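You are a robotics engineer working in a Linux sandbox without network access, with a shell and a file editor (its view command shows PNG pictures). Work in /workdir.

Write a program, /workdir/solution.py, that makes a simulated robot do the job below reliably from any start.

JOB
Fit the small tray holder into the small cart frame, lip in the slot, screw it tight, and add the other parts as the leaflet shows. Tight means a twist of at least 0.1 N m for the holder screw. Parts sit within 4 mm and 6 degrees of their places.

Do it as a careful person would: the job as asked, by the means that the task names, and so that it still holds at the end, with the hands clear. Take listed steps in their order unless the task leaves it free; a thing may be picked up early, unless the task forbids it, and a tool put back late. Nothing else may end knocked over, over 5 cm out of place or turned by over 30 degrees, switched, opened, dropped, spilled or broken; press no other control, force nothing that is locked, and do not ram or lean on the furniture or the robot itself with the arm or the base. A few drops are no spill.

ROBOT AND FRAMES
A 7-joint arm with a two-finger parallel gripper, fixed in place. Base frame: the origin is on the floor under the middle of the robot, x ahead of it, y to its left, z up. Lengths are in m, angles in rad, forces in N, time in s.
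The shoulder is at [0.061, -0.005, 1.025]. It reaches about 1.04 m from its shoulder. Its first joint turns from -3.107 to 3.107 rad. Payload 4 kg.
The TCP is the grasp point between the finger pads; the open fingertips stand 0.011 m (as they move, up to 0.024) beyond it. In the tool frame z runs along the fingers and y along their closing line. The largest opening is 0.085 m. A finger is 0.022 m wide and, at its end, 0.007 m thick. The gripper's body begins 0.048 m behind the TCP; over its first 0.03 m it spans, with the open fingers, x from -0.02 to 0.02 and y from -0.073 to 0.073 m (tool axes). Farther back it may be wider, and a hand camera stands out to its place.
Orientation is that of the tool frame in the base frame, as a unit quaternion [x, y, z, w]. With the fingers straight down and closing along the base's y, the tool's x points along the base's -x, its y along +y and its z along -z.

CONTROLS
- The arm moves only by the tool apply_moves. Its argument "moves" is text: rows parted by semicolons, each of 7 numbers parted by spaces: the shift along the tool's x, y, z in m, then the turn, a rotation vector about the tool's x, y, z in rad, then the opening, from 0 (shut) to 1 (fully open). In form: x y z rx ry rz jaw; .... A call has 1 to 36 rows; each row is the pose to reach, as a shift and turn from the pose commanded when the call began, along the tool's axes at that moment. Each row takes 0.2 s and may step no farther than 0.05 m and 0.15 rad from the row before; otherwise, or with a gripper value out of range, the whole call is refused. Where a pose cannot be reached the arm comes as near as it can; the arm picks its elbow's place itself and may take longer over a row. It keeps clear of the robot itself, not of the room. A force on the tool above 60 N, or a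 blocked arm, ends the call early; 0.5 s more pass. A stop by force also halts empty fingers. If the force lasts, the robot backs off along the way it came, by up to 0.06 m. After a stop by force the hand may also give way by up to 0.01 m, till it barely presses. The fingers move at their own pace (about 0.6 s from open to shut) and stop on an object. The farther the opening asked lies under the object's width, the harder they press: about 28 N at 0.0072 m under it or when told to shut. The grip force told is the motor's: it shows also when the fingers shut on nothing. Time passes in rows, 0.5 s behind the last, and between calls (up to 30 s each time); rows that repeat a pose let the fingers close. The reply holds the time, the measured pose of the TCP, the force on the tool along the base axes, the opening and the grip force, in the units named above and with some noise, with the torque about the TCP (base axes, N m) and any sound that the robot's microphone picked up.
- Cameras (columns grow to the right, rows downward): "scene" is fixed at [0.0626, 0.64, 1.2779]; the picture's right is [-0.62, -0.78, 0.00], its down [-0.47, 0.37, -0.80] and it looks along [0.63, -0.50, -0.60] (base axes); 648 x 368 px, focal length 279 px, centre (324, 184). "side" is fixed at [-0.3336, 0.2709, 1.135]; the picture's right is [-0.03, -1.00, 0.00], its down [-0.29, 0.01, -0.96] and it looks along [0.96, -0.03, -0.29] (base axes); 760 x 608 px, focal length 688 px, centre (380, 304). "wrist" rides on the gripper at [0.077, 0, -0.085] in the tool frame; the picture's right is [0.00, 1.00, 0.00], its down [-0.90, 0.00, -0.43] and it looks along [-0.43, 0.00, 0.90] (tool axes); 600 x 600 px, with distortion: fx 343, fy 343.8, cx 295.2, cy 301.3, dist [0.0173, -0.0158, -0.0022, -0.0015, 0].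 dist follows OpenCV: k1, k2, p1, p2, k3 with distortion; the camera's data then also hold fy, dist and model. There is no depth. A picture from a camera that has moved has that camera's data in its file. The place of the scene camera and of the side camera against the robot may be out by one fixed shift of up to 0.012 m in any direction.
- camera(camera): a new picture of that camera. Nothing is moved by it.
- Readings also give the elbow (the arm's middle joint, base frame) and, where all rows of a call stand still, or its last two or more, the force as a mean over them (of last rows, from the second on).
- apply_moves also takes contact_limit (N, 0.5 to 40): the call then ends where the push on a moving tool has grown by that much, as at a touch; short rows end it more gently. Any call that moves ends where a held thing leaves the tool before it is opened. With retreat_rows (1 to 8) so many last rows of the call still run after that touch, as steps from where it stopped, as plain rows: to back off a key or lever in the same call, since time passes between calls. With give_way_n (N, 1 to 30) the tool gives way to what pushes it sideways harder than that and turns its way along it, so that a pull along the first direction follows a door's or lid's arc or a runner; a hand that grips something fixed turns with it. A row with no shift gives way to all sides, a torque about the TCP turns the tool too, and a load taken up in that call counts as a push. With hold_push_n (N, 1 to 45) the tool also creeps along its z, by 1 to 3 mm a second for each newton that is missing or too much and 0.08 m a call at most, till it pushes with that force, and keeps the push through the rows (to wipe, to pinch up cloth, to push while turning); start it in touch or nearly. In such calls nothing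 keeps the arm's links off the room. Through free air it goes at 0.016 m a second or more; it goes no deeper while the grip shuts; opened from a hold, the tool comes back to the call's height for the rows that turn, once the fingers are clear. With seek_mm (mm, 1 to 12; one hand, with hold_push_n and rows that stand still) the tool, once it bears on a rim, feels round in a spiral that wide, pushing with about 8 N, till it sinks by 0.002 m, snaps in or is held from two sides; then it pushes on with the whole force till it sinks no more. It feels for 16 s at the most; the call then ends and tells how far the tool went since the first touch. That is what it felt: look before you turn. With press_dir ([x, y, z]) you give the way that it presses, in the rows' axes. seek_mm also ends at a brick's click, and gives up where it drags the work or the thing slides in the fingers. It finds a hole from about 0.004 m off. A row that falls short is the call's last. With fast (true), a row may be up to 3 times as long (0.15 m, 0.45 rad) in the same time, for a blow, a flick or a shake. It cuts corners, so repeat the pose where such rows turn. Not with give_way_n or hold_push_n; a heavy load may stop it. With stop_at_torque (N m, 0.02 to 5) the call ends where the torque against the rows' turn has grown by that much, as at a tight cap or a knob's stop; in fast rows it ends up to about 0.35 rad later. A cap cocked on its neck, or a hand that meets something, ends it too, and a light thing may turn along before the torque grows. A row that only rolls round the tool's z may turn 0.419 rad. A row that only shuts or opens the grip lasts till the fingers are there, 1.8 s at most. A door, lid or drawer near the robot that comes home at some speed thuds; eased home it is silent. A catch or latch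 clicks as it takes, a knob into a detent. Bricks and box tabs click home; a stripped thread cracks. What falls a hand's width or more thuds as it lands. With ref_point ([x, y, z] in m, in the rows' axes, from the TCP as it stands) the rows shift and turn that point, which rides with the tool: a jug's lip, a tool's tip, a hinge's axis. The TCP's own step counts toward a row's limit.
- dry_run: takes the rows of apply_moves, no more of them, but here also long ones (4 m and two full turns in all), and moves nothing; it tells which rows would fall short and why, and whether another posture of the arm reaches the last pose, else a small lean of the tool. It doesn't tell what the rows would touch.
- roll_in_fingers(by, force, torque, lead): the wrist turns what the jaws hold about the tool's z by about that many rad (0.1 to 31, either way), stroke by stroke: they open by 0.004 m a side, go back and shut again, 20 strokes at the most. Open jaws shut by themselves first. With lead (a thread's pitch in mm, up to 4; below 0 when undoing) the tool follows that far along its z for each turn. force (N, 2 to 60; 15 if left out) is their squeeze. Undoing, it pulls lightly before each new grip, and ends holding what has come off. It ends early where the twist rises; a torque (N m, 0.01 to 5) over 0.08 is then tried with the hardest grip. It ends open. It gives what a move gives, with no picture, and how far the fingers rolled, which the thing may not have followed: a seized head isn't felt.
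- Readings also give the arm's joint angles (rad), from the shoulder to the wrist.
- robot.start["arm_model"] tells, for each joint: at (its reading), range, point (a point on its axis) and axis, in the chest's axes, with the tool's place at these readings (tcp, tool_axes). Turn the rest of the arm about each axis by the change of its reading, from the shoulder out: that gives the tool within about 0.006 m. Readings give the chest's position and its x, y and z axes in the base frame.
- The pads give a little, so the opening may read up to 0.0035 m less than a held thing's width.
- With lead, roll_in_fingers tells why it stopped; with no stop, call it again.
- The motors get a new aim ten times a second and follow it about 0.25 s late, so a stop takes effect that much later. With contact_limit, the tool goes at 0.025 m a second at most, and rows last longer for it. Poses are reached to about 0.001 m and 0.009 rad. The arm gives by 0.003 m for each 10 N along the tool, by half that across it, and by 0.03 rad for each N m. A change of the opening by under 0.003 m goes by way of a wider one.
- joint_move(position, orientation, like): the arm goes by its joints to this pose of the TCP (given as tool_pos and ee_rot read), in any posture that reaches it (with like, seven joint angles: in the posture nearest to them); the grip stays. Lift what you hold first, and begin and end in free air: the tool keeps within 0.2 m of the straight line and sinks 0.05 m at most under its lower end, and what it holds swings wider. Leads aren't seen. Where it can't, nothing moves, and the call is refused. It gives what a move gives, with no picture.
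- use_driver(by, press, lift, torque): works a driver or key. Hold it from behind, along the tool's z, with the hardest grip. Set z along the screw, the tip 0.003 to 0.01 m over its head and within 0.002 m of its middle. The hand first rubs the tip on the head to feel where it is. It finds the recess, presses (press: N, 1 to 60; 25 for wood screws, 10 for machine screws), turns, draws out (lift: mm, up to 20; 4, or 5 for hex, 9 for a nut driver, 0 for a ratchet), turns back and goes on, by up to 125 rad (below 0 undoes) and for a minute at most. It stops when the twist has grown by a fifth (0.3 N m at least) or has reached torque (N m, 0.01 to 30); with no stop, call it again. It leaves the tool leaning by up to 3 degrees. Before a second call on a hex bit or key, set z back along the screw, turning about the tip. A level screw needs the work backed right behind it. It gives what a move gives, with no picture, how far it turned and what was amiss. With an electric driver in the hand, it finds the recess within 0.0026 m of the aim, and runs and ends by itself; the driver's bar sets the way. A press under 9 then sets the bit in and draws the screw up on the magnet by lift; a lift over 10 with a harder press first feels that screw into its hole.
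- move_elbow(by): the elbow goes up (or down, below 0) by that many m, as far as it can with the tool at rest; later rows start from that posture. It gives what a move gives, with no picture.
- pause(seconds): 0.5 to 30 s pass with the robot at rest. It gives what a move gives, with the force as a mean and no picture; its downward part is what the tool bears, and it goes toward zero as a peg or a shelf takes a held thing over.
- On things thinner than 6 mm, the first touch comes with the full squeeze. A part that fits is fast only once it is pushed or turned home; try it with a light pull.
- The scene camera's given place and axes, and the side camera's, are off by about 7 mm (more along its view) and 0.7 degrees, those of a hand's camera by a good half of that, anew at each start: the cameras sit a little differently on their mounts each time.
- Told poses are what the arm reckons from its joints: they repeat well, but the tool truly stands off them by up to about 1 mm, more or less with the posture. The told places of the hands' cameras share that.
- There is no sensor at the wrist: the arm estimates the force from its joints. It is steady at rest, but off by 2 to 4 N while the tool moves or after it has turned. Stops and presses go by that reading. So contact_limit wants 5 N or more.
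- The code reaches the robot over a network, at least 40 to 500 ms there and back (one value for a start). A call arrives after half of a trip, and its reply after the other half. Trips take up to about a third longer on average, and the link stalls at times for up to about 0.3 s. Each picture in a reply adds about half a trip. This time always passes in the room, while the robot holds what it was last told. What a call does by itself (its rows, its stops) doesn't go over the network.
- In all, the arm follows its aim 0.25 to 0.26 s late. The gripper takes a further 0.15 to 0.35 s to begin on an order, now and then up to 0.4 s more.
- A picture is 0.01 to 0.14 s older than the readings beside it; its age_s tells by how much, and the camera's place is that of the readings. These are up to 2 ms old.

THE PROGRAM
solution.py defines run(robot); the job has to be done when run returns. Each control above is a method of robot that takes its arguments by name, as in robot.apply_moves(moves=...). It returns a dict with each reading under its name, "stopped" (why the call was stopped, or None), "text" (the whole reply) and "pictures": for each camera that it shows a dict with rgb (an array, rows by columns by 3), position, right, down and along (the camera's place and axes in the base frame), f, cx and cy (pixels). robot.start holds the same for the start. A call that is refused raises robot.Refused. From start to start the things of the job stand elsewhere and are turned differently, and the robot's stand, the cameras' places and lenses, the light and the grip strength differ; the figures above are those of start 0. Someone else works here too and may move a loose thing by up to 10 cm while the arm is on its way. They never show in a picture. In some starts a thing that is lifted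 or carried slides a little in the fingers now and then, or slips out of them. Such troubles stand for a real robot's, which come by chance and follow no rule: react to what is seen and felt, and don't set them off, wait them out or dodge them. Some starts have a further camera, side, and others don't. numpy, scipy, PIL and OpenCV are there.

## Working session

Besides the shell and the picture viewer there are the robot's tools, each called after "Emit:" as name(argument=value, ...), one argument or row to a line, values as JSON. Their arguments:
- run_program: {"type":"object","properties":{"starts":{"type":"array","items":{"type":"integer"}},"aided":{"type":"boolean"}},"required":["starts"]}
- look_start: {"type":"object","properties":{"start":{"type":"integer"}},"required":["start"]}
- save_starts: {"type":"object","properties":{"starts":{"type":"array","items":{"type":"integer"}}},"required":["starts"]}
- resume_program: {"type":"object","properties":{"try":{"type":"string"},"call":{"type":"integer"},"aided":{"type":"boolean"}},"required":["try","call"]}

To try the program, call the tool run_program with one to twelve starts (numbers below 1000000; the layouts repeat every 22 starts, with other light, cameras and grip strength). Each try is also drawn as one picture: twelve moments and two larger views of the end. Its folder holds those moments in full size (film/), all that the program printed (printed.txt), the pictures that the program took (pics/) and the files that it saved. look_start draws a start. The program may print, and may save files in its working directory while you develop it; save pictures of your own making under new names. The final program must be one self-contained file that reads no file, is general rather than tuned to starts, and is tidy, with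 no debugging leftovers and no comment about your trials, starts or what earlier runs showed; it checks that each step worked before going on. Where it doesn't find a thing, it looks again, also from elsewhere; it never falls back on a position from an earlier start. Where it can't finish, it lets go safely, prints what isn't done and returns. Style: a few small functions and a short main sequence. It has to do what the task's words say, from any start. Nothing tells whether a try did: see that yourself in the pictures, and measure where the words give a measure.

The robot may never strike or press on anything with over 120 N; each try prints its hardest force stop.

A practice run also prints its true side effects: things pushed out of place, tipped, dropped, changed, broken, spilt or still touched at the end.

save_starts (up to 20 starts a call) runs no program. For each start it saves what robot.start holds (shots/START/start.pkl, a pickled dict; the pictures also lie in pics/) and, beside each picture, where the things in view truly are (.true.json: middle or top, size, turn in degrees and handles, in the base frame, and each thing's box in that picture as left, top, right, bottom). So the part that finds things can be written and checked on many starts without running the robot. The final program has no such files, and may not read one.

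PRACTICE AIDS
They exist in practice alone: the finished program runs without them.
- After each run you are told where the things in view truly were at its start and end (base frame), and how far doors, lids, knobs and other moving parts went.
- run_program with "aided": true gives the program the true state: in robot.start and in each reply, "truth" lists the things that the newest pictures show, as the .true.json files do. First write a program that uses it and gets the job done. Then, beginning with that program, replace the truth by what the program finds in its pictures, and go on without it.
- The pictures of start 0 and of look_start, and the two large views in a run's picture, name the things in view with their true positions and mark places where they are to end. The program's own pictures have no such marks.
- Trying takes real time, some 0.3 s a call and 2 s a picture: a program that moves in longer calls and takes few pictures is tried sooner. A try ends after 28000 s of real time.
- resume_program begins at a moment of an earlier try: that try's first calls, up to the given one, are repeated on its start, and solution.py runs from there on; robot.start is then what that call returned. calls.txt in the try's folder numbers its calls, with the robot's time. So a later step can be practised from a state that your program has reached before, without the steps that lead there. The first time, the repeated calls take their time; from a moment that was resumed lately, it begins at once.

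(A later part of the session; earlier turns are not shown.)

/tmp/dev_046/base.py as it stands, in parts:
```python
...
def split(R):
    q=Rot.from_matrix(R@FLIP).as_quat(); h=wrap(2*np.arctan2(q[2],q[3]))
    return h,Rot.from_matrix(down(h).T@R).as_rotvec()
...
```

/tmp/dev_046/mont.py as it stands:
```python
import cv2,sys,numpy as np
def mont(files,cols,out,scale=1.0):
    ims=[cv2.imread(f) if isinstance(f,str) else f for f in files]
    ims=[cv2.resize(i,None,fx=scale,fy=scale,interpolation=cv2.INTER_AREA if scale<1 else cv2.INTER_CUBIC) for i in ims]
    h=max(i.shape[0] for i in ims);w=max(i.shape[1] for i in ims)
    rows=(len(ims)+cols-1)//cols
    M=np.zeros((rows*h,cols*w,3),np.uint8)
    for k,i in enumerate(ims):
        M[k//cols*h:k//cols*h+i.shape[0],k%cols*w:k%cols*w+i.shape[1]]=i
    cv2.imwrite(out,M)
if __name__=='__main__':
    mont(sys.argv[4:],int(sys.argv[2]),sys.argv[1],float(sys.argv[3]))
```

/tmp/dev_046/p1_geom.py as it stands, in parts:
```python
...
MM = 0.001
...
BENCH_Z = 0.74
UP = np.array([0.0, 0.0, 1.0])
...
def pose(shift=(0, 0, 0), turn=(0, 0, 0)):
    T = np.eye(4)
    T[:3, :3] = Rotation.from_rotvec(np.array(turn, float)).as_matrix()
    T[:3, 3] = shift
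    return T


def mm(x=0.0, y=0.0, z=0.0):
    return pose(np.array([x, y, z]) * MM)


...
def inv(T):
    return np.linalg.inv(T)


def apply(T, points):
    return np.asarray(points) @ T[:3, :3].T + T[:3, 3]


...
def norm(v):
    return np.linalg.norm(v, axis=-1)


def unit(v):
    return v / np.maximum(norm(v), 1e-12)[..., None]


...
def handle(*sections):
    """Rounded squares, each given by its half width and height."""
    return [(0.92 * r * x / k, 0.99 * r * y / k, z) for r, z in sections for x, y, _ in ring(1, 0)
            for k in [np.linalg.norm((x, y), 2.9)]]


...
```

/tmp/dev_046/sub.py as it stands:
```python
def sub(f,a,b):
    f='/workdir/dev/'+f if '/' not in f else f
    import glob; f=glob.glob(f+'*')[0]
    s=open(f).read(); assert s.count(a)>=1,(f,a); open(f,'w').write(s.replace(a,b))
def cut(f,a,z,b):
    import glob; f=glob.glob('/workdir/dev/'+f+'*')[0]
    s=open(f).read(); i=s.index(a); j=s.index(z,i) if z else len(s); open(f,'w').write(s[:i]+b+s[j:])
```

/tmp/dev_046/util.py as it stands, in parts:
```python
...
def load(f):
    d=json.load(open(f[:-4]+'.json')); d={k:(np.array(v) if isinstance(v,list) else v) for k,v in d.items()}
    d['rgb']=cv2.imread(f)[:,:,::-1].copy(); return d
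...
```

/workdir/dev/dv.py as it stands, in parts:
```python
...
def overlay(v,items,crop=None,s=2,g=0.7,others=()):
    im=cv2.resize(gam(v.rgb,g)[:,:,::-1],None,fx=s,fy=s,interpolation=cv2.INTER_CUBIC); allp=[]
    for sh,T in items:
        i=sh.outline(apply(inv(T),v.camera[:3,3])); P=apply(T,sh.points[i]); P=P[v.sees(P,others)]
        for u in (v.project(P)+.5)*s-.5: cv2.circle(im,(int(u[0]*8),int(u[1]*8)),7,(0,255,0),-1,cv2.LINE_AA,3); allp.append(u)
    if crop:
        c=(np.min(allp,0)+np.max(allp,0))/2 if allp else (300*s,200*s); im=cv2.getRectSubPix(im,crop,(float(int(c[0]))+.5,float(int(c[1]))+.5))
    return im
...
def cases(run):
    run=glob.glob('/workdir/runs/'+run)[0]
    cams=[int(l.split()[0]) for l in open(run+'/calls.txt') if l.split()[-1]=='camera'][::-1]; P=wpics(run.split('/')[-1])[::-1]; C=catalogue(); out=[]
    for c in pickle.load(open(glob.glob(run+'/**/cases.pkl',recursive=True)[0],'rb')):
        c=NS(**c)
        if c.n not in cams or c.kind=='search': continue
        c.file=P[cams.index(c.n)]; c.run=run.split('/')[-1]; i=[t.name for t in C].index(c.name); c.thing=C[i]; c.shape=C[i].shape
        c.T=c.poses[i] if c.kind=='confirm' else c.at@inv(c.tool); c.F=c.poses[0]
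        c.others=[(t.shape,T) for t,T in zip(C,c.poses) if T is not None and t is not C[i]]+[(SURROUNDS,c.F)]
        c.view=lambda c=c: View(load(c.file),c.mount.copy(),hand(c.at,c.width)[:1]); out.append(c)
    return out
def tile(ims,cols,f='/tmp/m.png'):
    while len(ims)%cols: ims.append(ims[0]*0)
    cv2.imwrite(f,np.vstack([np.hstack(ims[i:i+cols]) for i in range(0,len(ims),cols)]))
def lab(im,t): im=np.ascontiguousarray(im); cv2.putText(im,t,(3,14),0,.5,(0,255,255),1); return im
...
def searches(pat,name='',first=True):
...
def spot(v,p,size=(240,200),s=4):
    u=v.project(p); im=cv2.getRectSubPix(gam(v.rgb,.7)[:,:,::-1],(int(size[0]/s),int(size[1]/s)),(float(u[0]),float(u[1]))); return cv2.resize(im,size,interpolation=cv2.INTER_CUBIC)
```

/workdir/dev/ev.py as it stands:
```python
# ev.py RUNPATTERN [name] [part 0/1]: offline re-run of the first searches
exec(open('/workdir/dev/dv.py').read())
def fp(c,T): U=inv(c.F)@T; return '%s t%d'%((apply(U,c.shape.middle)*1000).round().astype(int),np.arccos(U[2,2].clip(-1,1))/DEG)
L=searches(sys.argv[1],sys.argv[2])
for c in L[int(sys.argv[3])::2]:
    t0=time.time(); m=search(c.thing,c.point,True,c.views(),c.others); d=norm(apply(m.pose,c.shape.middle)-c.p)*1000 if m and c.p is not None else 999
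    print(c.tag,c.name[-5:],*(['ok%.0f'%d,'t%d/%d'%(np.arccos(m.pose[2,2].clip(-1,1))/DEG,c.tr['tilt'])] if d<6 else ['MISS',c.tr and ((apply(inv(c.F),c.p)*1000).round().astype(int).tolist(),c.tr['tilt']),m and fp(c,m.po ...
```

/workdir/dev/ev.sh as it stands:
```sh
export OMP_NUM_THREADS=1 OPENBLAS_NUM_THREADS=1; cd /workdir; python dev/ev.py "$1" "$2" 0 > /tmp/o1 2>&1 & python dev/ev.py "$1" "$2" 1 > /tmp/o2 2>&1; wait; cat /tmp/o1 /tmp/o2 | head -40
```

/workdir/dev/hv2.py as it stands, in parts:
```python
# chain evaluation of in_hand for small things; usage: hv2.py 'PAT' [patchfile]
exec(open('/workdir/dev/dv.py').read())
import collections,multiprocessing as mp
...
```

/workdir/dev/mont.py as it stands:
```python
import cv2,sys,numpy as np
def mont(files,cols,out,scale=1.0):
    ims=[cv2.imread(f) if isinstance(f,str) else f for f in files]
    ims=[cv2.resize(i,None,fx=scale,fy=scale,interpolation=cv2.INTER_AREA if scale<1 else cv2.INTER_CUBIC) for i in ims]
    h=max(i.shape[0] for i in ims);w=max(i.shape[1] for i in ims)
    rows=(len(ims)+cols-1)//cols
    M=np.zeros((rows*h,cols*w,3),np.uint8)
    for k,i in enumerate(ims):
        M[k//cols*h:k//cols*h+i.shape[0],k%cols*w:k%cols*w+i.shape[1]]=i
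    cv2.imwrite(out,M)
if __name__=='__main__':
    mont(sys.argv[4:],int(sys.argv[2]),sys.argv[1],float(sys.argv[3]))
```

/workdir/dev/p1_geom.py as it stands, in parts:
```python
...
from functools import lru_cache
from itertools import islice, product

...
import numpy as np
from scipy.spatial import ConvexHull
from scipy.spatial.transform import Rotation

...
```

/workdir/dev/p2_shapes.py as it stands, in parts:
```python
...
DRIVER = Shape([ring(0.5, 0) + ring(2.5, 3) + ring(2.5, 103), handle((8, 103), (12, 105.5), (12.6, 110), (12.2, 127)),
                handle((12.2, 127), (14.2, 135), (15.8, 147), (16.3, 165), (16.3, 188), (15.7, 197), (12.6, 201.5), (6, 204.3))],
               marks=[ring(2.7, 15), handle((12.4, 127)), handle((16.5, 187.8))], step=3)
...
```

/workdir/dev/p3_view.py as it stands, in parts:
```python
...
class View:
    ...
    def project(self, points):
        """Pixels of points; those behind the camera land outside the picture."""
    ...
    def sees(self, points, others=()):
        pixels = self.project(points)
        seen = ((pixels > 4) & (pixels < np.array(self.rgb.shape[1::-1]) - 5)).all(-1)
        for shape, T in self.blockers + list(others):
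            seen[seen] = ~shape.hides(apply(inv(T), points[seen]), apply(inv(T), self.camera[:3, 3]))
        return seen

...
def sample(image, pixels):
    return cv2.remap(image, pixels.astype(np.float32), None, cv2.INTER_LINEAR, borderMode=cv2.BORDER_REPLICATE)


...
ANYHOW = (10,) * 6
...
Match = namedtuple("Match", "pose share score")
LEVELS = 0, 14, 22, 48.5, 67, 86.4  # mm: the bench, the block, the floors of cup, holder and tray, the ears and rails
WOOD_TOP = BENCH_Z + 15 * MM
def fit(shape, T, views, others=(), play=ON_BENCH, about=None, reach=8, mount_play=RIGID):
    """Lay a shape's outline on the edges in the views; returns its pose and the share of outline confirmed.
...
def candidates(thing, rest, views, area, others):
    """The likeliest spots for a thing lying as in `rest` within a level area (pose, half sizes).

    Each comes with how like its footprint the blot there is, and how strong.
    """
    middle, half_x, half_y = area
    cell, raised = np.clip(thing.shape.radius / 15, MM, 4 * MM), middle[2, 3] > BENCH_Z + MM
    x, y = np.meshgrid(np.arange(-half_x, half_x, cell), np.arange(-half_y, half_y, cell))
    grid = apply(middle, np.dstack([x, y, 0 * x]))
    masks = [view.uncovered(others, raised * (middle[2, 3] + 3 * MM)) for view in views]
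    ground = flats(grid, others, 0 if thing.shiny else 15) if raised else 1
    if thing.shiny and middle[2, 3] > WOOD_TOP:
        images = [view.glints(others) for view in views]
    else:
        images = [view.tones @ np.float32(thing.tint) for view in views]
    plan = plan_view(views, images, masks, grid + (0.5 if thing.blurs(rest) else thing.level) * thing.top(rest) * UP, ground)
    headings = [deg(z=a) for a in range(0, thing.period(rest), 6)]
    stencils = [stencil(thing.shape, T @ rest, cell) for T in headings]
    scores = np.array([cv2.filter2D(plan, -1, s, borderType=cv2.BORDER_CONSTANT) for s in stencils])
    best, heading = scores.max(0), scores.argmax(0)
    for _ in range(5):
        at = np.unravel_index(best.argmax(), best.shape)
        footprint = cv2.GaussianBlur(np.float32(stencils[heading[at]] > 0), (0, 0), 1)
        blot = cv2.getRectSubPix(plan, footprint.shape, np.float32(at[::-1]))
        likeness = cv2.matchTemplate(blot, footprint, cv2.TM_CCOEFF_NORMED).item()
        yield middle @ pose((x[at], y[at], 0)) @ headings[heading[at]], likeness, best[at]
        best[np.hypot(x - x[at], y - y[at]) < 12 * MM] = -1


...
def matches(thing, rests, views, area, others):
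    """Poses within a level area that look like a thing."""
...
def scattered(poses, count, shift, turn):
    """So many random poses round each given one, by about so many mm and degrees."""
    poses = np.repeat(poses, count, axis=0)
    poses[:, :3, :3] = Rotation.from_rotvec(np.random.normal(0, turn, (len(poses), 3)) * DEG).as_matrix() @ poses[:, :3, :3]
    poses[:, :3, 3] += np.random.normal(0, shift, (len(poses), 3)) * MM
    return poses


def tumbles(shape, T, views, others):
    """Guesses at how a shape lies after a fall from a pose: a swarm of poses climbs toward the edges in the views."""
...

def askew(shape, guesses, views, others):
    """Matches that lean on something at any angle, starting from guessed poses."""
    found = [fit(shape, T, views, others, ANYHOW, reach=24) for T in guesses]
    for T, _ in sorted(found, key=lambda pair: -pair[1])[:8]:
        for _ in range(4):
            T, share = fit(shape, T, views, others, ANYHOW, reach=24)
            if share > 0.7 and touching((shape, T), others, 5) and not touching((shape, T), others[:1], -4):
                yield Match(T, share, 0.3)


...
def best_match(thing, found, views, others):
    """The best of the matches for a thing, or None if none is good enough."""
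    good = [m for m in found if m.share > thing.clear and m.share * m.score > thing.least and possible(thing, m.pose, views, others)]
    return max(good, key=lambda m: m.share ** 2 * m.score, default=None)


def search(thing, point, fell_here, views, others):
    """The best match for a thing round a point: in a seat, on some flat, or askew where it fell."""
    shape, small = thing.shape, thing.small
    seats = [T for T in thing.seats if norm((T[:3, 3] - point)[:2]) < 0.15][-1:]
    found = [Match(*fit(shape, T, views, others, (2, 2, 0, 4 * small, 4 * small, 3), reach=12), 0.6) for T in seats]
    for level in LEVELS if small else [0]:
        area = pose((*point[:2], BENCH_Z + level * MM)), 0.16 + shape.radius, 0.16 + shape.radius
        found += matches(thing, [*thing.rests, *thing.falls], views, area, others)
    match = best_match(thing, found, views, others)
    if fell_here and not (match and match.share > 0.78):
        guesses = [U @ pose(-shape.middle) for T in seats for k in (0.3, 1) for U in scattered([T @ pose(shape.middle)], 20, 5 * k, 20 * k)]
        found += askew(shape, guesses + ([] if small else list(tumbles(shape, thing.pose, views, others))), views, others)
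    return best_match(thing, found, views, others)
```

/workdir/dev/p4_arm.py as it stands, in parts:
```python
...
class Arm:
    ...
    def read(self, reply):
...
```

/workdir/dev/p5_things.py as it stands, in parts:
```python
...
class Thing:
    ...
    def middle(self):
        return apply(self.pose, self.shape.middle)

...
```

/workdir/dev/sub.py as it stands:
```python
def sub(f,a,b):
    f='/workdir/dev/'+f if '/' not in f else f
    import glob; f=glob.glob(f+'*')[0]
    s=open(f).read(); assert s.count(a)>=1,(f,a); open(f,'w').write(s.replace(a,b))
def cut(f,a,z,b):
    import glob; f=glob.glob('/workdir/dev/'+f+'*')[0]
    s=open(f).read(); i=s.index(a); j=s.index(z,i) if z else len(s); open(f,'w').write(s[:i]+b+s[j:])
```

```bash
cd /workdir; sed -n '95,175p' dev/p1_geom.py; python - <<'E'
exec(open('/workdir/dev/sub.py').read())
cut('p3','def search(',None,'''def search(thing, point, fell_here, views, others):
    """The best match for a thing round a point: in a seat, on some flat, or askew where it fell."""
    def on_levels(levels, half):
        areas = [(pose((*point[:2], BENCH_Z + level * MM)), half, half) for level in levels]
        return [match for area in areas for match in matches(thing, [*thing.rests, *thing.falls], views, area, others)]

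    shape, lean = thing.shape, 4 * thing.small
    seats = [T for T in thing.seats if norm((T[:3, 3] - point)[:2]) < 0.15][-1:]
    found = [Match(*fit(shape, T, views, others, (2, 2, 0, lean, lean, 3), reach=12), 0.6) for T in seats]
    found += on_levels(WOOD_LEVELS + METAL_LEVELS * (not thing.shiny) if thing.small else [0], 0.16 + shape.radius)
    match = best_match(thing, found, views, others)
    if fell_here and not (match and match.share > 0.78):
        guesses = [U @ pose(-shape.middle) for T in seats for k in (0.3, 1) for U in scattered([T @ pose(shape.middle)], 20, 5 * k, 20 * k)]
        found += askew(shape, guesses + ([] if thing.small else list(tumbles(shape, thing.pose, views, others))), views, others)
        found += on_levels(METAL_LEVELS * thing.shiny, 0.05)
    return best_match(thing, found, views, others)
''')
cut('p3','LEVELS = 0, 14','\n\ndef fit','''WOOD_LEVELS = 0, 14  # mm: the bench and the block
METAL_LEVELS = 22, 48.5, 67, 86.4  # mm: the floors of cup, holder and tray, the ears and rails
''')
sub('p3','thing.shiny and middle[2, 3] > WOOD_TOP','thing.shiny and middle[2, 3] > BENCH_Z + 20 * MM')
E
sh dev/ev.sh '05[014]_*' ' screw'; echo;  sh dev/ev.sh '048_*' ' screw'
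```

```text
def mirrored(*solids, axis=0):
    return list(solids) + [np.array(s) * (1 - 2 * np.eye(3)[axis]) for s in solids]


def pan(x0, y0, x1, y1, z):
    """A floor and four walls that slope outward."""
    return ([box(-x0, x0, -y0, y0, 0, 1)] + mirrored(oblong(x0 - 1, x0, -y0, y0, 0) + oblong(x1 - 1, x1, -y1, y1, z))
            + mirrored(oblong(-x0, x0, y0 - 1, y0, 0) + oblong(-x1, x1, y1 - 1, y1, z), axis=1))


def flange(x0, y0, x1, y1, z0, z1):
    return mirrored(box(x0, x1, -y1, y1, z0, z1)) + mirrored(box(-x0, x0, y0, y1, z0, z1), axis=1)


def hull_edges(hull):
    """The edges of a convex hull, each with the normals of its two faces."""
    normals = hull.equations[:, :3]
    for i, neighbours in enumerate(hull.neighbors):
        for k, j in enumerate(neighbours):
            if i < j and normals[i] @ normals[j] < 0.9999:
                a, b = hull.points[np.delete(hull.simplices[i], k)]
                yield a, b, normals[i], normals[j]


class Shape:
    """Convex solids. Pictures show the outline of `solids`, and `marks`, but not of `faint` solids."""

    def __init__(self, solids=(), marks=(), faint=(), step=4.0):
        hulls = [ConvexHull(np.array(s, float) * MM) for s in list(solids) + list(faint)]
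        self.planes = [np.unique(h.equations.round(7), axis=0) for h in hulls]
        self.bounds = [(h.min_bound[:, None], h.max_bound[:, None]) for h in hulls]
        rows = []
        for i, hull in enumerate(hulls):
            found = np.vstack([self.sample(*edge, step) for edge in hull_edges(hull)])
            points, _, a, b = np.hsplit(found, 4)
            seam = np.minimum(self.distance(points + (4 * a - b) * 5e-5), self.distance(points + (4 * b - a) * 5e-5))
            found[(seam < 0) | (i >= len(solids)), 6:] = 0
            rows.append(found)
        self.solids = [np.vstack([hull.points, found[:, :3]]) for hull, found in zip(hulls, rows)]
        for mark in marks:
            mark = np.array(mark, float) * MM
            rows += [self.sample(a, b, UP, -UP, step) for a, b in zip(mark, np.roll(mark, -1, 0))]
        self.points, self.tangents, self.face_a, self.face_b = np.hsplit(np.vstack(rows), 4)
        self.middle = (self.points.min(0) + self.points.max(0)) / 2
        self.radius = norm(self.points - self.middle).max()

    @staticmethod
    def sample(a, b, face_a, face_b, step):
        n = max(1, round(norm(b - a) / (step * MM)))
        points = a + (b - a) * (np.arange(n)[:, None] + 0.5) / n
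        return np.hstack([points, np.tile(np.r_[unit(b - a), face_a, face_b], (n, 1))])

    def distance(self, points):
        """How far each point is outside the shape, at the least."""
        return np.min([(p[:, :3] @ points.T + p[:, 3:]).max(0) for p in self.planes], axis=0)

    def cuts(self, starts, ends, margin):
        """Which of the lines from starts to ends come within a margin of the shape."""
        cut = np.zeros(len(starts), bool)
        low, high = np.minimum(starts.T, ends.T, order="C") - margin, np.maximum(starts.T, ends.T, order="C") + margin
        for p, (least, most) in zip(self.planes, self.bounds):
            near = np.flatnonzero(((low < most) & (high > least)).all(0))
            if len(near):
                slope = p[:, :3] @ (ends[near] - starts[near]).T + 1e-12
                meets = (margin - p[:, :3] @ starts[near].T - p[:, 3:]) / slope
                cut[near] |= np.where(slope < 0, meets, 0).max(0, initial=0) < np.where(slope > 0, meets, 1).min(0, initial=1)
        return cut

    def hides(self, points, eye):
        return self.cuts(points, points + 0.9 * (eye - points), -0.1 * MM)

    def outline(self, eye):
        """Indices of the points that show as an edge from the eye."""
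        sight = eye - self.points
        index = np.flatnonzero((sight * self.face_a).sum(1) * (sight * self.face_b).sum(1) < 0)
        return index[~self.hides(self.points[index], eye)]


51_69@152 screw MISS ([-304, 199, 11], 180) [-309  202    4] t80 0.76/0.31 3s
51_69@196 screw ok1 t180/180 0.84/0.42 1s; 51_69@249 screw ok2 t80/81 0.92/0.36 1s; 51_69@297 screw ok1 t80/80 0.91/0.29 1s; 51_75@111 screw MISS ([99, 15, 4], 81) [94 11  4] t80 0.75/0.19 3s
51_84@88 screw ok4 t2/17 0.95/0.60 1s; 54_71@86 screw ok2 t80/81 0.82/0.19 1s; 54_91@69 screw ok2 t5/16 0.93/0.60 1s; 51_69@172 screw MISS ([-309, 197, 11], 180) [-313  193    4] t80 0.76/0.27 3s
51_69@225 screw ok1 t80/81 0.91/0.34 1s; 51_69@270 screw ok2 t80/80 0.87/0.27 1s; 51_75@96 screw ok3 t80/81 0.88/0.22 1s; 51_75@127 screw MISS ([106, 14, 4], 81) None None 2s
54_111@158 screw ok2 t80/74 0.83/0.27 6s; 54_71@111 screw ok2 t80/81 0.92/0.32 1s; 
48_13@65 screw ok3 t80/78 0.84/0.23 1s; 48_13@200 screw ok1 t4/0 0.85/0.60 1s; 48_16@80 screw ok2 t80/81 0.83/0.17 1s; 48_18@139 screw ok2 t0/0 0.92/0.37 1s; 48_19@260 screw MISS ([-71, -95, 91], 81) [-258  149    4] t80 0.92/0.35 1s
48_2@197 screw ok1 t80/80 0.91/0.30 1s; 48_2@241 screw ok1 t80/81 0.91/0.30 1s; 48_20@102 screw ok0 t0/0 0.82/0.37 1s; 48_3@64 screw ok1 t80/81 0.84/0.35 1s; 48_3@218 screw MISS None [-376  272    4] t80 0.92/0.40 1s
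48_7@61 screw ok1 t0/0 0.93/0.60 1s; 48_7@228 screw ok1 t80/80 0.87/0.26 2s; 48_13@92 screw ok2 t80/80 0.92/0.43 1s; 48_16@61 screw ok2 t80/80 0.87/0.21 1s; 48_16@140 screw MISS ([-342, 113, 18], 81) [-51 123  11] t180 0.97/0.16 1s
48_19@127 screw ok1 t80/81 0.79/0.26 6s; 48_19@277 screw ok2 t80/80 0.93/0.36 1s; 48_2@214 screw ok1 t80/80 0.87/0.26 1s; 48_2@269 screw ok1 t80/81 0.94/0.37 1s; 48_20@183 screw ok1 t0/0 0.92/0.43 1s; 48_3@88 screw ok1 t80/81 0.92/0.34 1s; 48_3@293 screw MISS None [-414   47    4] t80 0.91/0.31 1s
48_7@211 screw MISS ([-56, -91, 90], 73) [-57 -90  83] t90 0.90/0.30 6s
```

```bash
cd /workdir; sed -n '/tighten the screws/,$p' runs/054_start91/log.txt | grep -vE "move_elbow|^   base|^   w |SEEK|match [a-z ]* None" | cut -c1-210 | sed -E "s/(\[.[01]\.[0-9]+.)[^]]*\]/\1]/; s/  */ /g" | head -48
```

```text
== tighten the screws @255 t=826 cpu=49
 @255 pick screwdriver [-476.1 123.9 4.7] y-74 t86.7 roll/lean [-20. -0. 0.] w 33
 @260 confirm screwdriver 0.92 moved [ 0. 0.6 0.3 0.4 -0. -0. ] [-475.4 123.7 4.7] y-74 t86.7 TRUE d[-0.5 ] t0
 @267 hold screwdriver w33.6 ['0.96'] [-2.2 -3.2 -0.8 -1.1 0.3 0.8] TRUE d[ 0.1 -0.3 2.9] t1
 @267 over [-423.3 124.8 4.7] y-104 t86.7 roll/lean [-54. 1. -0.]
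 @269 hold screwdriver w33.6 ['0.95'] [ 0.2 -0.3 -0.2 -0. -0. 0.6] TRUE d[-0.2 -1. 3.9] t0
 release at [-423.7 125. 6.5] y-104 t86.9
 @275 confirm screwdriver 0.96 moved [ 0. -0.6 0.6 -0.2 -0. 0. ] [-424.1 124.3 4.7] y-104 t86.7 TRUE d[-0. 0.3 4.4] t0
 match screwdriver [-423.9 124.7 4.7] y-104 t86.7 0.92/0.47 alt [-481.3 -175.9 4.7] y82 t86.7 0.28/0.36 TRUE d[-0.2 ] t0
 match screwdriver [-423.9 124.7 4.7] y-104 t86.7 0.92/0.47 alt [-481.3 -175.9 4.7] y82 t86.7 0.28/0.36 TRUE d[-0.2 ] t0
 @282 pick screwdriver [-423.9 124.7 4.7] y-104 t86.7 roll/lean [-53. -0. 60.] w 33
 @288 confirm screwdriver 0.90 moved [ 0.1 ] [-423.7 123.6 4.7] y-104 t86.7 TRUE d[-0.1 0.9 4.4] t0
 @297 hold screwdriver w33.1 ['0.87'] [-1.4 -0.4 -0.3 0.1 -0. 0.6] TRUE d[3.2 1.6 0.5] t84
 @297 over [106. 0. 0.] y-150 t0.0 roll/lean [-37. 0. -27.]
 @299 hold screwdriver w33.1 ['0.91'] [ 0.1 -0.6 0.3 -0.1 -0.3 0.7] TRUE d[2.5 0.9 0.4] t86
 release at [106. -0.3 0.2] y-150 t0.0
 @305 confirm screwdriver 0.91 moved [-1.8 ] [107.6 0.9 -0. ] y-143 t1.0 TRUE d[ 2.4 0.1 -0.1] t88
 @306 pick screwdriver [107.6 0.9 -0. ] y-143 t1.0 roll/lean [-30. -0. -1.] w 33
 @309 confirm screwdriver 0.92 moved [ 0.4 ] [106.8 1.2 -0. ] y-143 t1.0 TRUE d[ 3. -0.1 -0.1] t88
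 @316 hold screwdriver w31.9 ['0.65'] [-1.8 1.1 -5.8 0.4 -0.6 0.4] TRUE d[ 0.7 -1.3 -9.9] t88
 @318 hold screwdriver w31.9 ['0.76'] [ 3.9 -0.1 -9.7 0.1 -0.5 -0.3] TRUE d[ 2.2 1.3 -0.6] t87
 @320 use_driver [ 56.1 -100.7 283.9] [-0.2,] 0.0319 {'stopped': 'the twist has grown', 'turned': 1.92}
 @324 hold screwdriver w31.9 ['0.97'] [ 4.1 1.5 0.1 0.4 -1.2 -0.1] TRUE d[0.5 2.9 0.1] t89
 @324 FAULT the screwdriver sits askew in the fingers 
 @325 hold screwdriver w31.9 ['0.98'] [ 0.2 0.1 -0.1 0. -0.1 0.4] TRUE d[0.5 3. 0.1] t89
 @329 hold screwdriver w31.9 ['0.86'] [ 0.8 -0.5 0.1 0. -0.3 0.2] TRUE d[ 3.3 1.2 -0.8] t88
 @331 hold screwdriver w31.9 ['0.89'] [-0.3 0.1 0.2 -0. 0.1 -0. ] TRUE d[ 3.5 1.2 -0.4] t88
 @331 over [106.9 0.9 -0. ] y-143 t1.0 roll/lean [-30. 1. 2.]
 @333 hold screwdriver w31.9 ['0.93'] [ 0.4 -0.3 0.3 0. -0.2 0.2] TRUE d[ 3.1 1.7 -1. ] t88
 release at [106.8 -0.2 0.8] y-143 t1.0
 @339 confirm screwdriver 0.83 moved [-1.9 ] [108.6 1.9 -0. ] y-145 t0.3 TRUE d[ 2.5 0.2 -0.1] t88
 match screwdriver [106.4 0.9 -0. ] y-143 t1.0 0.85/0.60 alt [ 194.9 -234. 4.7] y-173 t86.7 0.33/0.27 TRUE d[ 3.4 0.6 -0.1] t88
 match screwdriver [106.4 0.9 -0. ] y-143 t1.0 0.85/0.60 alt [ 194.9 -234. 4.7] y-173 t86.7 0.33/0.27 TRUE d[ 3.4 0.6 -0.1] t88
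 @348 pick screwdriver [106.4 0.9 -0. ] y-143 t1.0 roll/lean [-30. 0. -1.] w 33
 @351 confirm screwdriver 0.93 moved [-1.6 ] [107.4 2.2 -0. ] y-142 t0.4 TRUE d[ 3.2 0.1 -0.1] t88
 @358 hold screwdriver w31.9 ['0.39'] [ 0. 0. 0. 0. -0. 0.] TRUE d[ 3.8 13.1 -18.3] t80
 @360 hold screwdriver w31.9 ['0.46'] [-0. -0. 0. -0. 0. 0.] TRUE d[ 4.2 12.9 -17.6] t79
 @362 use_driver [-47.2 -92. 203.1] [0.6, -2.8, 4.6] 0.0307 {'stopped': 'the bit has found no recess', 'turned': 0.0}
 @365 hold screwdriver w30.4 ['0.33'] [-0. -0. 0. -0. 0. -0.] TRUE d[ -5.4 10.1 -25.2] t92
 @367 hold screwdriver w26.0 ['0.39'] [-0. 0. 0. -0. -0. 0.] TRUE d[ 12.6 9.6 -27.1] t80
 @369 use_driver [ -33.9 -102.1 193.6] [-0.4,] 0.0228 {'stopped': 'the work gives way under the push', 'turned': 1.449}
 @371 hold screwdriver w21.6 ['0.33'] [-0. 0. -0. 0. -0. 0.] TRUE d[ 67.3 -5.9 -32.3] t67
 @373 hold screwdriver w21.6 ['0.34'] [ 57.4 -3.8 7.2 -0.9 -21.7 -0.8] TRUE d[77.3 24.2 0.9] t77
 @375 use_driver [-30.4 -42.8 192.7] [1.3, 0.3, -1.2] 0.0 {'stopped': 'the held thing left the tool; the commanded pose is now the measured one', 'turned': 0.0}
 @377 FAULT the screwdriver left the fingers 
 @377 hold screwdriver w0.0 ['0.30'] [ 0. 0. 0. -0. -0. 0.] TRUE d[ 96.5 29.1 -136.4] t90
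 match screwdriver [ 108.2 -127.7 4.7] y128 t86.7 0.69/0.38 alt [-13.2 41.8 4.7] y-50 t86.7 0.53/0.38 TRUE d[-3.5 14. 52.4] t90
 match screwdriver [ 108.2 -127.7 4.7] y128 t86.7 0.69/0.38 alt [-13.2 41.8 4.7] y-50 t86.7 0.53/0.38 TRUE d[-3.5 14. 52.4] t90
```

```bash
cd /workdir; cat > /tmp/a.py <<'E'
exec(open('/workdir/dev/dv.py').read())
import re
for run in sorted(glob.glob('/workdir/runs/05[014]_*')):
    cs=[NS(**c) for c in pickle.load(open(run+'/cases.pkl','rb'))]; prev=None; line=''
    for c in cs:
        if c.kind=='hold' and c.name=='screwdriver':
            if prev!='hold': tool=c.tool
            if tool[2,2]<-.99:
                T=c.at@inv(tool); m=apply(T,DRIVER.middle); L=[t for t in c.truth or [] if 'driver' in t['name']]
                if prev!='hold': line+=' | @%d w%.1f'%(c.n,c.width)
                if L: d=(L[0]['centre']-m)@c.at[:3,:3]*1000; line+=' %.0f,%.0f'%(d[0],d[2]) if norm(d)<40 else ' gone'
        prev=c.kind
    f=re.findall(r'w 3[123]\.\d f (\d+)',open(run+'/log.txt').read())
    if line: print(run[-10:].replace('_start','_'),'f',f[:1],line.replace('-0','0'))
E
python /tmp/a.py | cut -c1-200; sed -n '/@306 pick/,/@316/p' runs/054_start91/log.txt | cut -c1-200; sed -n '306,318p' runs/054_start91/calls.txt | tr '\n' ';'
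```

```text
50_53 f ['34']  | @276 w32.0 4,-1 4,0 4,0 4,0 4,0 4,0 4,0 4,4 5,3 4,4 4,4 4,3
50_57 f ['42']  | @180 w31.9 4,0 4,-1 4,0 4,0 4,0 4,0 4,0
50_58 f ['33']  | @193 w32.1 5,0 5,0 3,5 4,7 2,8 2,9
50_59 f ['20']  | @202 w32.8 4,0 4,0 1,0 1,0 0,-1 -1,0 0,0 -1,0 -1,0 -1,0 -1,0 -1,0
50_61 f ['43']  | @360 w31.9 2,3 3,3 3,3 3,4 3,4 2,4
50_62 f ['34']  | @230 w31.8 4,0 3,0 3,0 3,0 3,0 3,0 3,0 4,-1 3,0 3,0 3,0 3,0
50_63 f ['39']  | @221 w32.8 2,0 2,0 2,0 2,0 2,0 1,0
50_64 f ['35']  | @232 w32.4 -4,-1 -4,0 -5,-1 -5,0 -5,-1 -5,-1 -5,0
50_65 f ['26']  | @227 w32.8 2,0 2,-1 0,0 -1,-1 -2,0 -2,0 -2,0 -2,-1 -1,0 -2,0 -2,-1 -1,0 | @355 w32.8 3,0 3,-1 2,0 2,0 2,0 3,0
50_66 f ['25']  | @281 w0.0 gone | @307 w31.5 1,-1 1,-1 0,-2 -1,-1 -1,-1 0,-1 -1,-2
50_67 f ['30']  | @233 w31.8 4,-1 3,-1 3,-1 4,0 3,0 3,0 3,-1 3,-1
50_68 f ['38']  | @258 w32.9 2,0 3,0 1,0 1,0 0,0 0,0 0,0
51_69 f ['37']  | @471 w32.1 4,0 4,0 3,0 3,0 4,4 3,3
51_70 f ['37']  | @240 w32.4 -4,-1 -4,-1 -3,-1 -4,-1 -4,0 -5,0
51_80 f ['33']  | @196 w31.9 2,0 2,0 2,-1 2,0 3,0 2,0
51_81 f ['35']  | @264 w32.9 4,-1 4,0 1,0 2,-1 2,0 1,-1
51_84 f ['20']  | @277 w31.9 2,0 2,0 2,2 2,3 2,3 2,2
51_85 f ['30']  | @214 w32.0 4,0 4,-1 3,0 3,0 3,0 4,0
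51_87 f ['42']  | @219 w32.3 3,0 3,0 2,0 2,0 2,-1 2,0
51_88 f ['41']  | @241 w31.9 3,2 3,1 3,1 2,1 3,1 3,1 3,1 3,1
51_90 f ['41']  | @302 w32.0 3,4 3,3 3,4 3,3 4,4 3,4
4_105 f ['23']  | @227 w31.8 3,0 3,0 3,0 3,0 2,0 3,1
54_71 f ['25']  | @293 w32.3 3,0 4,0 3,0 3,0 2,0 2,0
54_72 f ['38']  | @246 w31.9 3,0 3,0 4,-1 3,0 4,0 4,0
54_73 f ['22']  | @279 w31.8 -4,12 -4,12 -4,12 -4,11 -4,12 | @312 w31.8 -4,0 -4,-1 -5,0 -4,0 -4,5 -4,4 -5,4 -5,4
54_74 f ['22']  | @281 w32.1 3,12 3,12 3,13 3,12 3,13 | @317 w32.1 3,0 3,0 3,0 2,0 2,0 3,0
54_76 f ['38']  | @197 w32.0 3,0 3,0 3,5 3,5 3,6 3,5
54_77 f ['39']  | @253 w31.8 3,0 3,0 3,0 1,4 1,4 1,4 0,5 1,6 0,5 0,7 0,7 -1,9 | @313 w31.8 3,3 3,2 3,3 3,3 3,3 3,3
54_78 f ['35']  | @249 w32.4 4,0 4,0 3,0 3,0 3,0 3,0
54_79 f ['31']  | @195 w32.0 3,3 3,2 4,3 4,3 3,3 4,3
54_91 f ['33']  | @316 w31.9 2,16 2,15 1,15 1,15 1,16 1,16 1,16 | @358 w31.9 13,18 13,18 -5,24 9,27 gone gone gone
54_97 f ['22']  | @219 w32.4 5,0 5,-1 4,0 4,0 2,0 3,-1
  @306 pick screwdriver [107.6   0.9  -0. ] y-143 t1.0 roll/lean [-30.  -0.  -1.] w 33
   @309 confirm screwdriver 0.92 moved [ 0.4 -0.7 -0.  -0.1 -0.   0.1] [106.8   1.2  -0. ] y-143 t1.0 TRUE d[ 3.  -0.1 -0.1] t88
   w 31.9 f 32.3
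   @316 hold screwdriver w31.9 ['0.65', '0.78', '0.72', '0.58', '0.72', '0.58', '0.69', '0.60', '0.45', '0.46', '0.43', '0.47'] [-1.8  1.1 -5.8  0.4 -0.6  0.4] TRUE d[ 0.7 -1.3 -9.9] t88
306 943.9 s apply_moves;307 945.6 s apply_moves;308 947.4 s apply_moves;309 947.6 s camera;310 948.8 s apply_moves;311 952.9 s apply_moves;312 954.8 s apply_moves;313 959.7 s apply_moves;314 961.0 s apply_moves;315 962.6 s apply_moves;316 962.8 s camera;317 964.8 s apply_moves;318 964.9 s camera;
```

```bash
cd /workdir; cat > /tmp/a.py <<'E'
exec(open('/workdir/dev/dv.py').read())
ims=[];S=[]
for r in sorted(glob.glob('/workdir/runs/04[5-9]_*')+glob.glob('/workdir/runs/05[014]_*')):
    try: S+=[c for c in searches(r.split('/')[-1],'driver') if c.p is None or c.p[2]>.76]
    except Exception as e: pass
for c in S:
    p=None if c.p is None else (apply(inv(c.F),c.p)*1000).round()
    if p is not None and norm(p-[106,0,102])<12: continue
    print(c.tag,p,c.tr and c.tr['tilt'],c.tr and c.tr['foot_top_z'],c.match and (norm(apply(c.match[0],DRIVER.middle)-c.p).round(3) if p is not None else '',c.match[1:]))
    if p is not None:
        for v in c.views()[:2]: ims.append(lab(spot(v,c.p,(330,330),.8),c.tag))
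tile(ims[:12],4)
E
python /tmp/a.py
```

```text
47_2@310 [90. -5. 91.] 59 [0.734, 0.927] None
48_3@339 None None None ('', (np.float64(0.9583952451708767), np.float32(0.47166342)))
49_44@263 [98. -4. 89.] 114 [0.728, 0.93] (np.float64(0.004), (np.float64(0.8365650969529086), 0.3))
49_55@307 [101. 153.  21.] 175 [0.738, 0.785] (np.float64(0.011), (np.float64(0.6649746192893401), np.float32(0.43656152)))
50_58@222 None None None None
50_61@246 None None None ('', (np.float64(0.775), 0.3))
50_65@279 [ -47. -147.   63.] 35 [0.731, 0.875] (np.float64(0.058), (np.float64(0.5635179153094463), np.float32(0.43581197)))
54_91@383 [ 42. -33.  63.] 90 [0.733, 0.874] None
```

View /tmp/m.png

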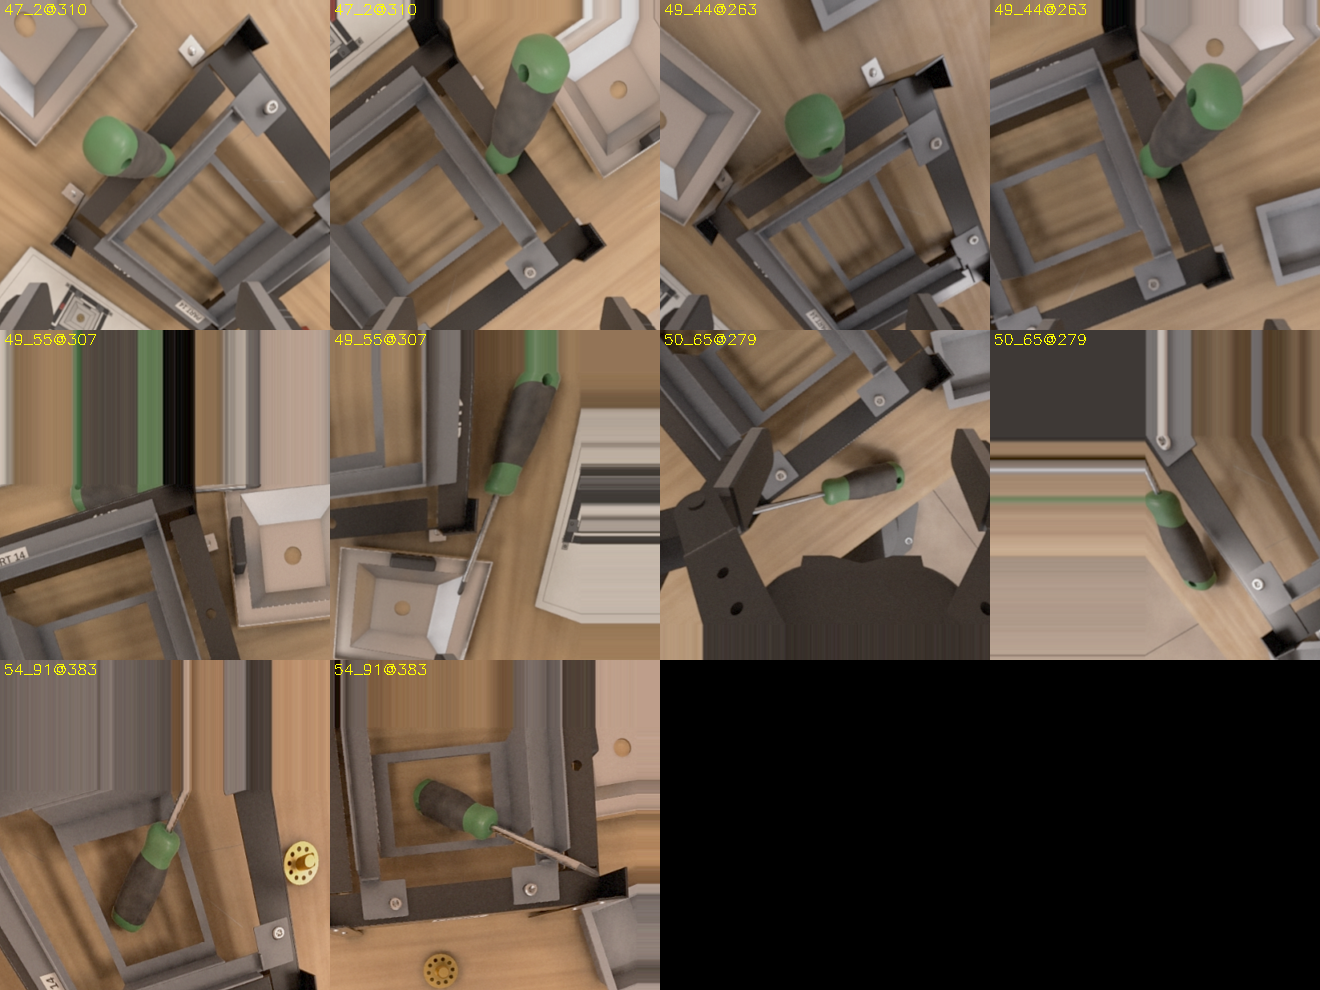

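```bash
cd /workdir; python - <<'E'
exec(open('/workdir/dev/sub.py').read())
sub('p1','from itertools import islice, product','from itertools import islice, permutations, product')
sub('p1','from scipy.spatial import ConvexHull\n','from scipy import ndimage\nfrom scipy.spatial import ConvexHull\n')
sub('p3','def askew(','''def by_green_ends(point, views):
    """Guesses at how the screwdriver lies near a point, from the two green ends of its handle."""
    cell, corner = 5 * MM, np.r_[point[:2] - 0.3, BENCH_Z]
    grid = corner + cell * np.indices((120, 120, 46)).reshape(3, 120, -1).transpose(1, 2, 0)
    votes = sum(view.sees(grid) * (sample(view.tones, view.project(grid))[..., 1] < -0.2) for view in views)
    labels, count = ndimage.label(votes.reshape(120, 120, 46) > 1)
    spots = corner + cell * np.reshape(ndimage.center_of_mass(labels, labels, range(1, min(count, 8) + 1)), (-1, 3))
    for collar, butt in permutations(spots, 2):
        if 50 < norm(butt - collar) / MM < 110:
            yield pose((collar + butt) / 2, np.pi * unit(unit(butt - collar) + UP)) @ mm(z=-155)


def askew(''')
cut('p3','        found += askew(','        found += on_levels(METAL','''        if not thing.small:
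            guesses += list(by_green_ends(point, views) if shape is DRIVER else tumbles(shape, thing.pose, views, others))
        found += askew(shape, guesses, views, others)
''')
sub('p3','if fell_here and not (match','if (fell_here or shape is DRIVER) and not (match')
E
sh dev/ev.sh '05[014]_*' driver | tr ';' '\n' | grep -v " t86/0 \| t[0-3]/[89]" | tr '\n' ';'; echo; sh dev/ev.sh '04[789]_*' driver | tr ';' '\n' | grep -v " t86/0 \| t[0-3]/[89]" | tr '\n' ';'
```

```text
 50_58@222 river MISS None None None 2s; 50_64@294 river ok5 t86/22 0.97/0.46 2s; 50_65@279 river ok5 t121/35 0.94/0.30 7s; 50_66@285 river MISS ([112, -4, 101], 95) None None 2s; 51_69@544 river ok3 t86/157 0.96/0.48 1s; 50_53@389 river ok5 t86/65 0.98/0.41 1s; 50_61@246 river MISS None None None 3s; 50_66@222 river ok4 t86/22 0.97/0.47 1s; 51_84@327 river MISS ([-383, 113, 12], 101) [-388  117   11] t86 0.74/0.42 1s; 54_71@347 river ok4 t86/22 0.96/0.44 2s; 54_91@383 river ok4 t124/90 0.84/0.30 3s; ;
47_17@216 river ok3 t86/173 0.96/0.46 1s; 47_2@310 river ok5 t30/59 0.76/0.30 9s; 48_19@312 river ok3 t86/101 0.78/0.42 7s; 48_2@327 river ok4 t86/79 0.86/0.43 2s; 48_20@337 river ok3 t86/173 0.92/0.47 2s; 48_7@276 river ok3 t86/157 0.98/0.47 2s; 48_7@382 river ok3 t86/173 0.98/0.46 2s; 49_44@263 river ok4 t28/114 0.84/0.30 10s; 49_48@365 river ok5 t86/22 0.97/0.45 1s; 47_19@235 river ok5 t86/22 0.91/0.44 2s; 47_2@267 river ok5 t86/22 0.95/0.42 2s; 48_13@226 river ok3 t86/137 0.92/0.48 1s; 48_19@393 river ok4 t86/101 0.76/0.42 6s; 48_20@240 river ok3 t86/173 0.95/0.46 1s; 48_3@339 river MISS None [-452   36   11] t86 0.96/0.47 2s;48_7@305 river ok3 t86/157 0.96/0.46 2s; 49_45@299 river ok5 t86/22 0.93/0.44 2s; 49_48@285 river MISS ([104, 1, 102], 85) [110  -2 102] t0 0.72/0.60 9s;49_50@198 river ok5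 t86/22 0.91/0.48 2s; 49_55@307 river MISS ([101, 153, 21], 175) [101 158  11] t86 0.66/0.44 7s;49_56@285 river ok5 t86/22 0.98/0.47 2s; ;
```

```bash
cd /workdir; cat > /tmp/a.py <<'E'
exec(open('/workdir/dev/dv.py').read())
ims=[]
for r,n in (('050_start66',285),('049_start55',307),('049_start48',285)):
  for c in searches(r,'driver'):
    if c.n!=n: continue
    V=c.views(); G=list(by_green_ends(c.point,V)); print(c.tag,len(V),c.match and c.match[1:],[(((apply(T,DRIVER.middle)-c.p)*1000).round(),round(fit(DRIVER,T,V,c.others,ANYHOW,reach=24)[1],2)) for T in G])
    ims+=[cv2.resize(overlay(v,[(DRIVER,T) for T in G[:2]]),(330,330),interpolation=cv2.INTER_AREA) for v in V]
tile(ims,4)
E
python /tmp/a.py
```

```text
50_66@285 1 (np.float64(0.7142857142857143), 0.3) []
49_55@307 2 (np.float64(0.6649746192893401), np.float32(0.43656152)) [(array([-19.,  -2.,  34.]), np.float64(0.96)), (array([-19.,   5.,  38.]), np.float64(0.96)), (array([-13.,  -1.,  27.]), np.float64(0.96)), (array([-14.,   5.,  33.]), np.float64(0.96)), (array([-6., -2., 16.]), np.float64(0.95)), (array([-9.,  2., 22.]), np.float64(0.96)), (array([0., 0., 8.]), np.float64(0.94)), (array([-3.,  2., 15.]), np.float64(0.96)), (array([  9., 100.,  34.]), np.float64(0.34)), (array([  8., 102.,  36.]), np.float64(0.36)), (array([  6., 101.,  38.]), np.float64(0.29)), (array([  4., 101.,  40.]), np.float64(0.24)), (array([ 3., 99., 41.]), np.float64(0.21)), (array([ 2., 95., 41.]), np.float64(0.37)), (array([7., 1., 2.]), np.float64(0.65)), (array([3., 1., 8.]), np.float64(0.96)), (array([23., 98.,  7.]), np.float64(0.31)), (array([ 23., 101.,   7.]), np.float64(0.33)), (array([ 23., 102.,   9.]), np.float64(0.3)), (array([ 22., 104.,  10.]), np.float64(0.32)), (array([ 21., 105.,  11.]), np.float64(0.32)),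 (array([ 19., 103.,  13.]), np.float64(0.33)), (array([13.,  2., -7.]), np.float64(0.94)), (array([10., -1., -3.]), np.float64(0.69))]
49_48@285 3 (np.float64(0.9042553191489362), 0.3) [(array([-1., -6., 72.]), np.float64(0.26)), (array([ -7., -13., -33.]), np.float64(0.63))]
```

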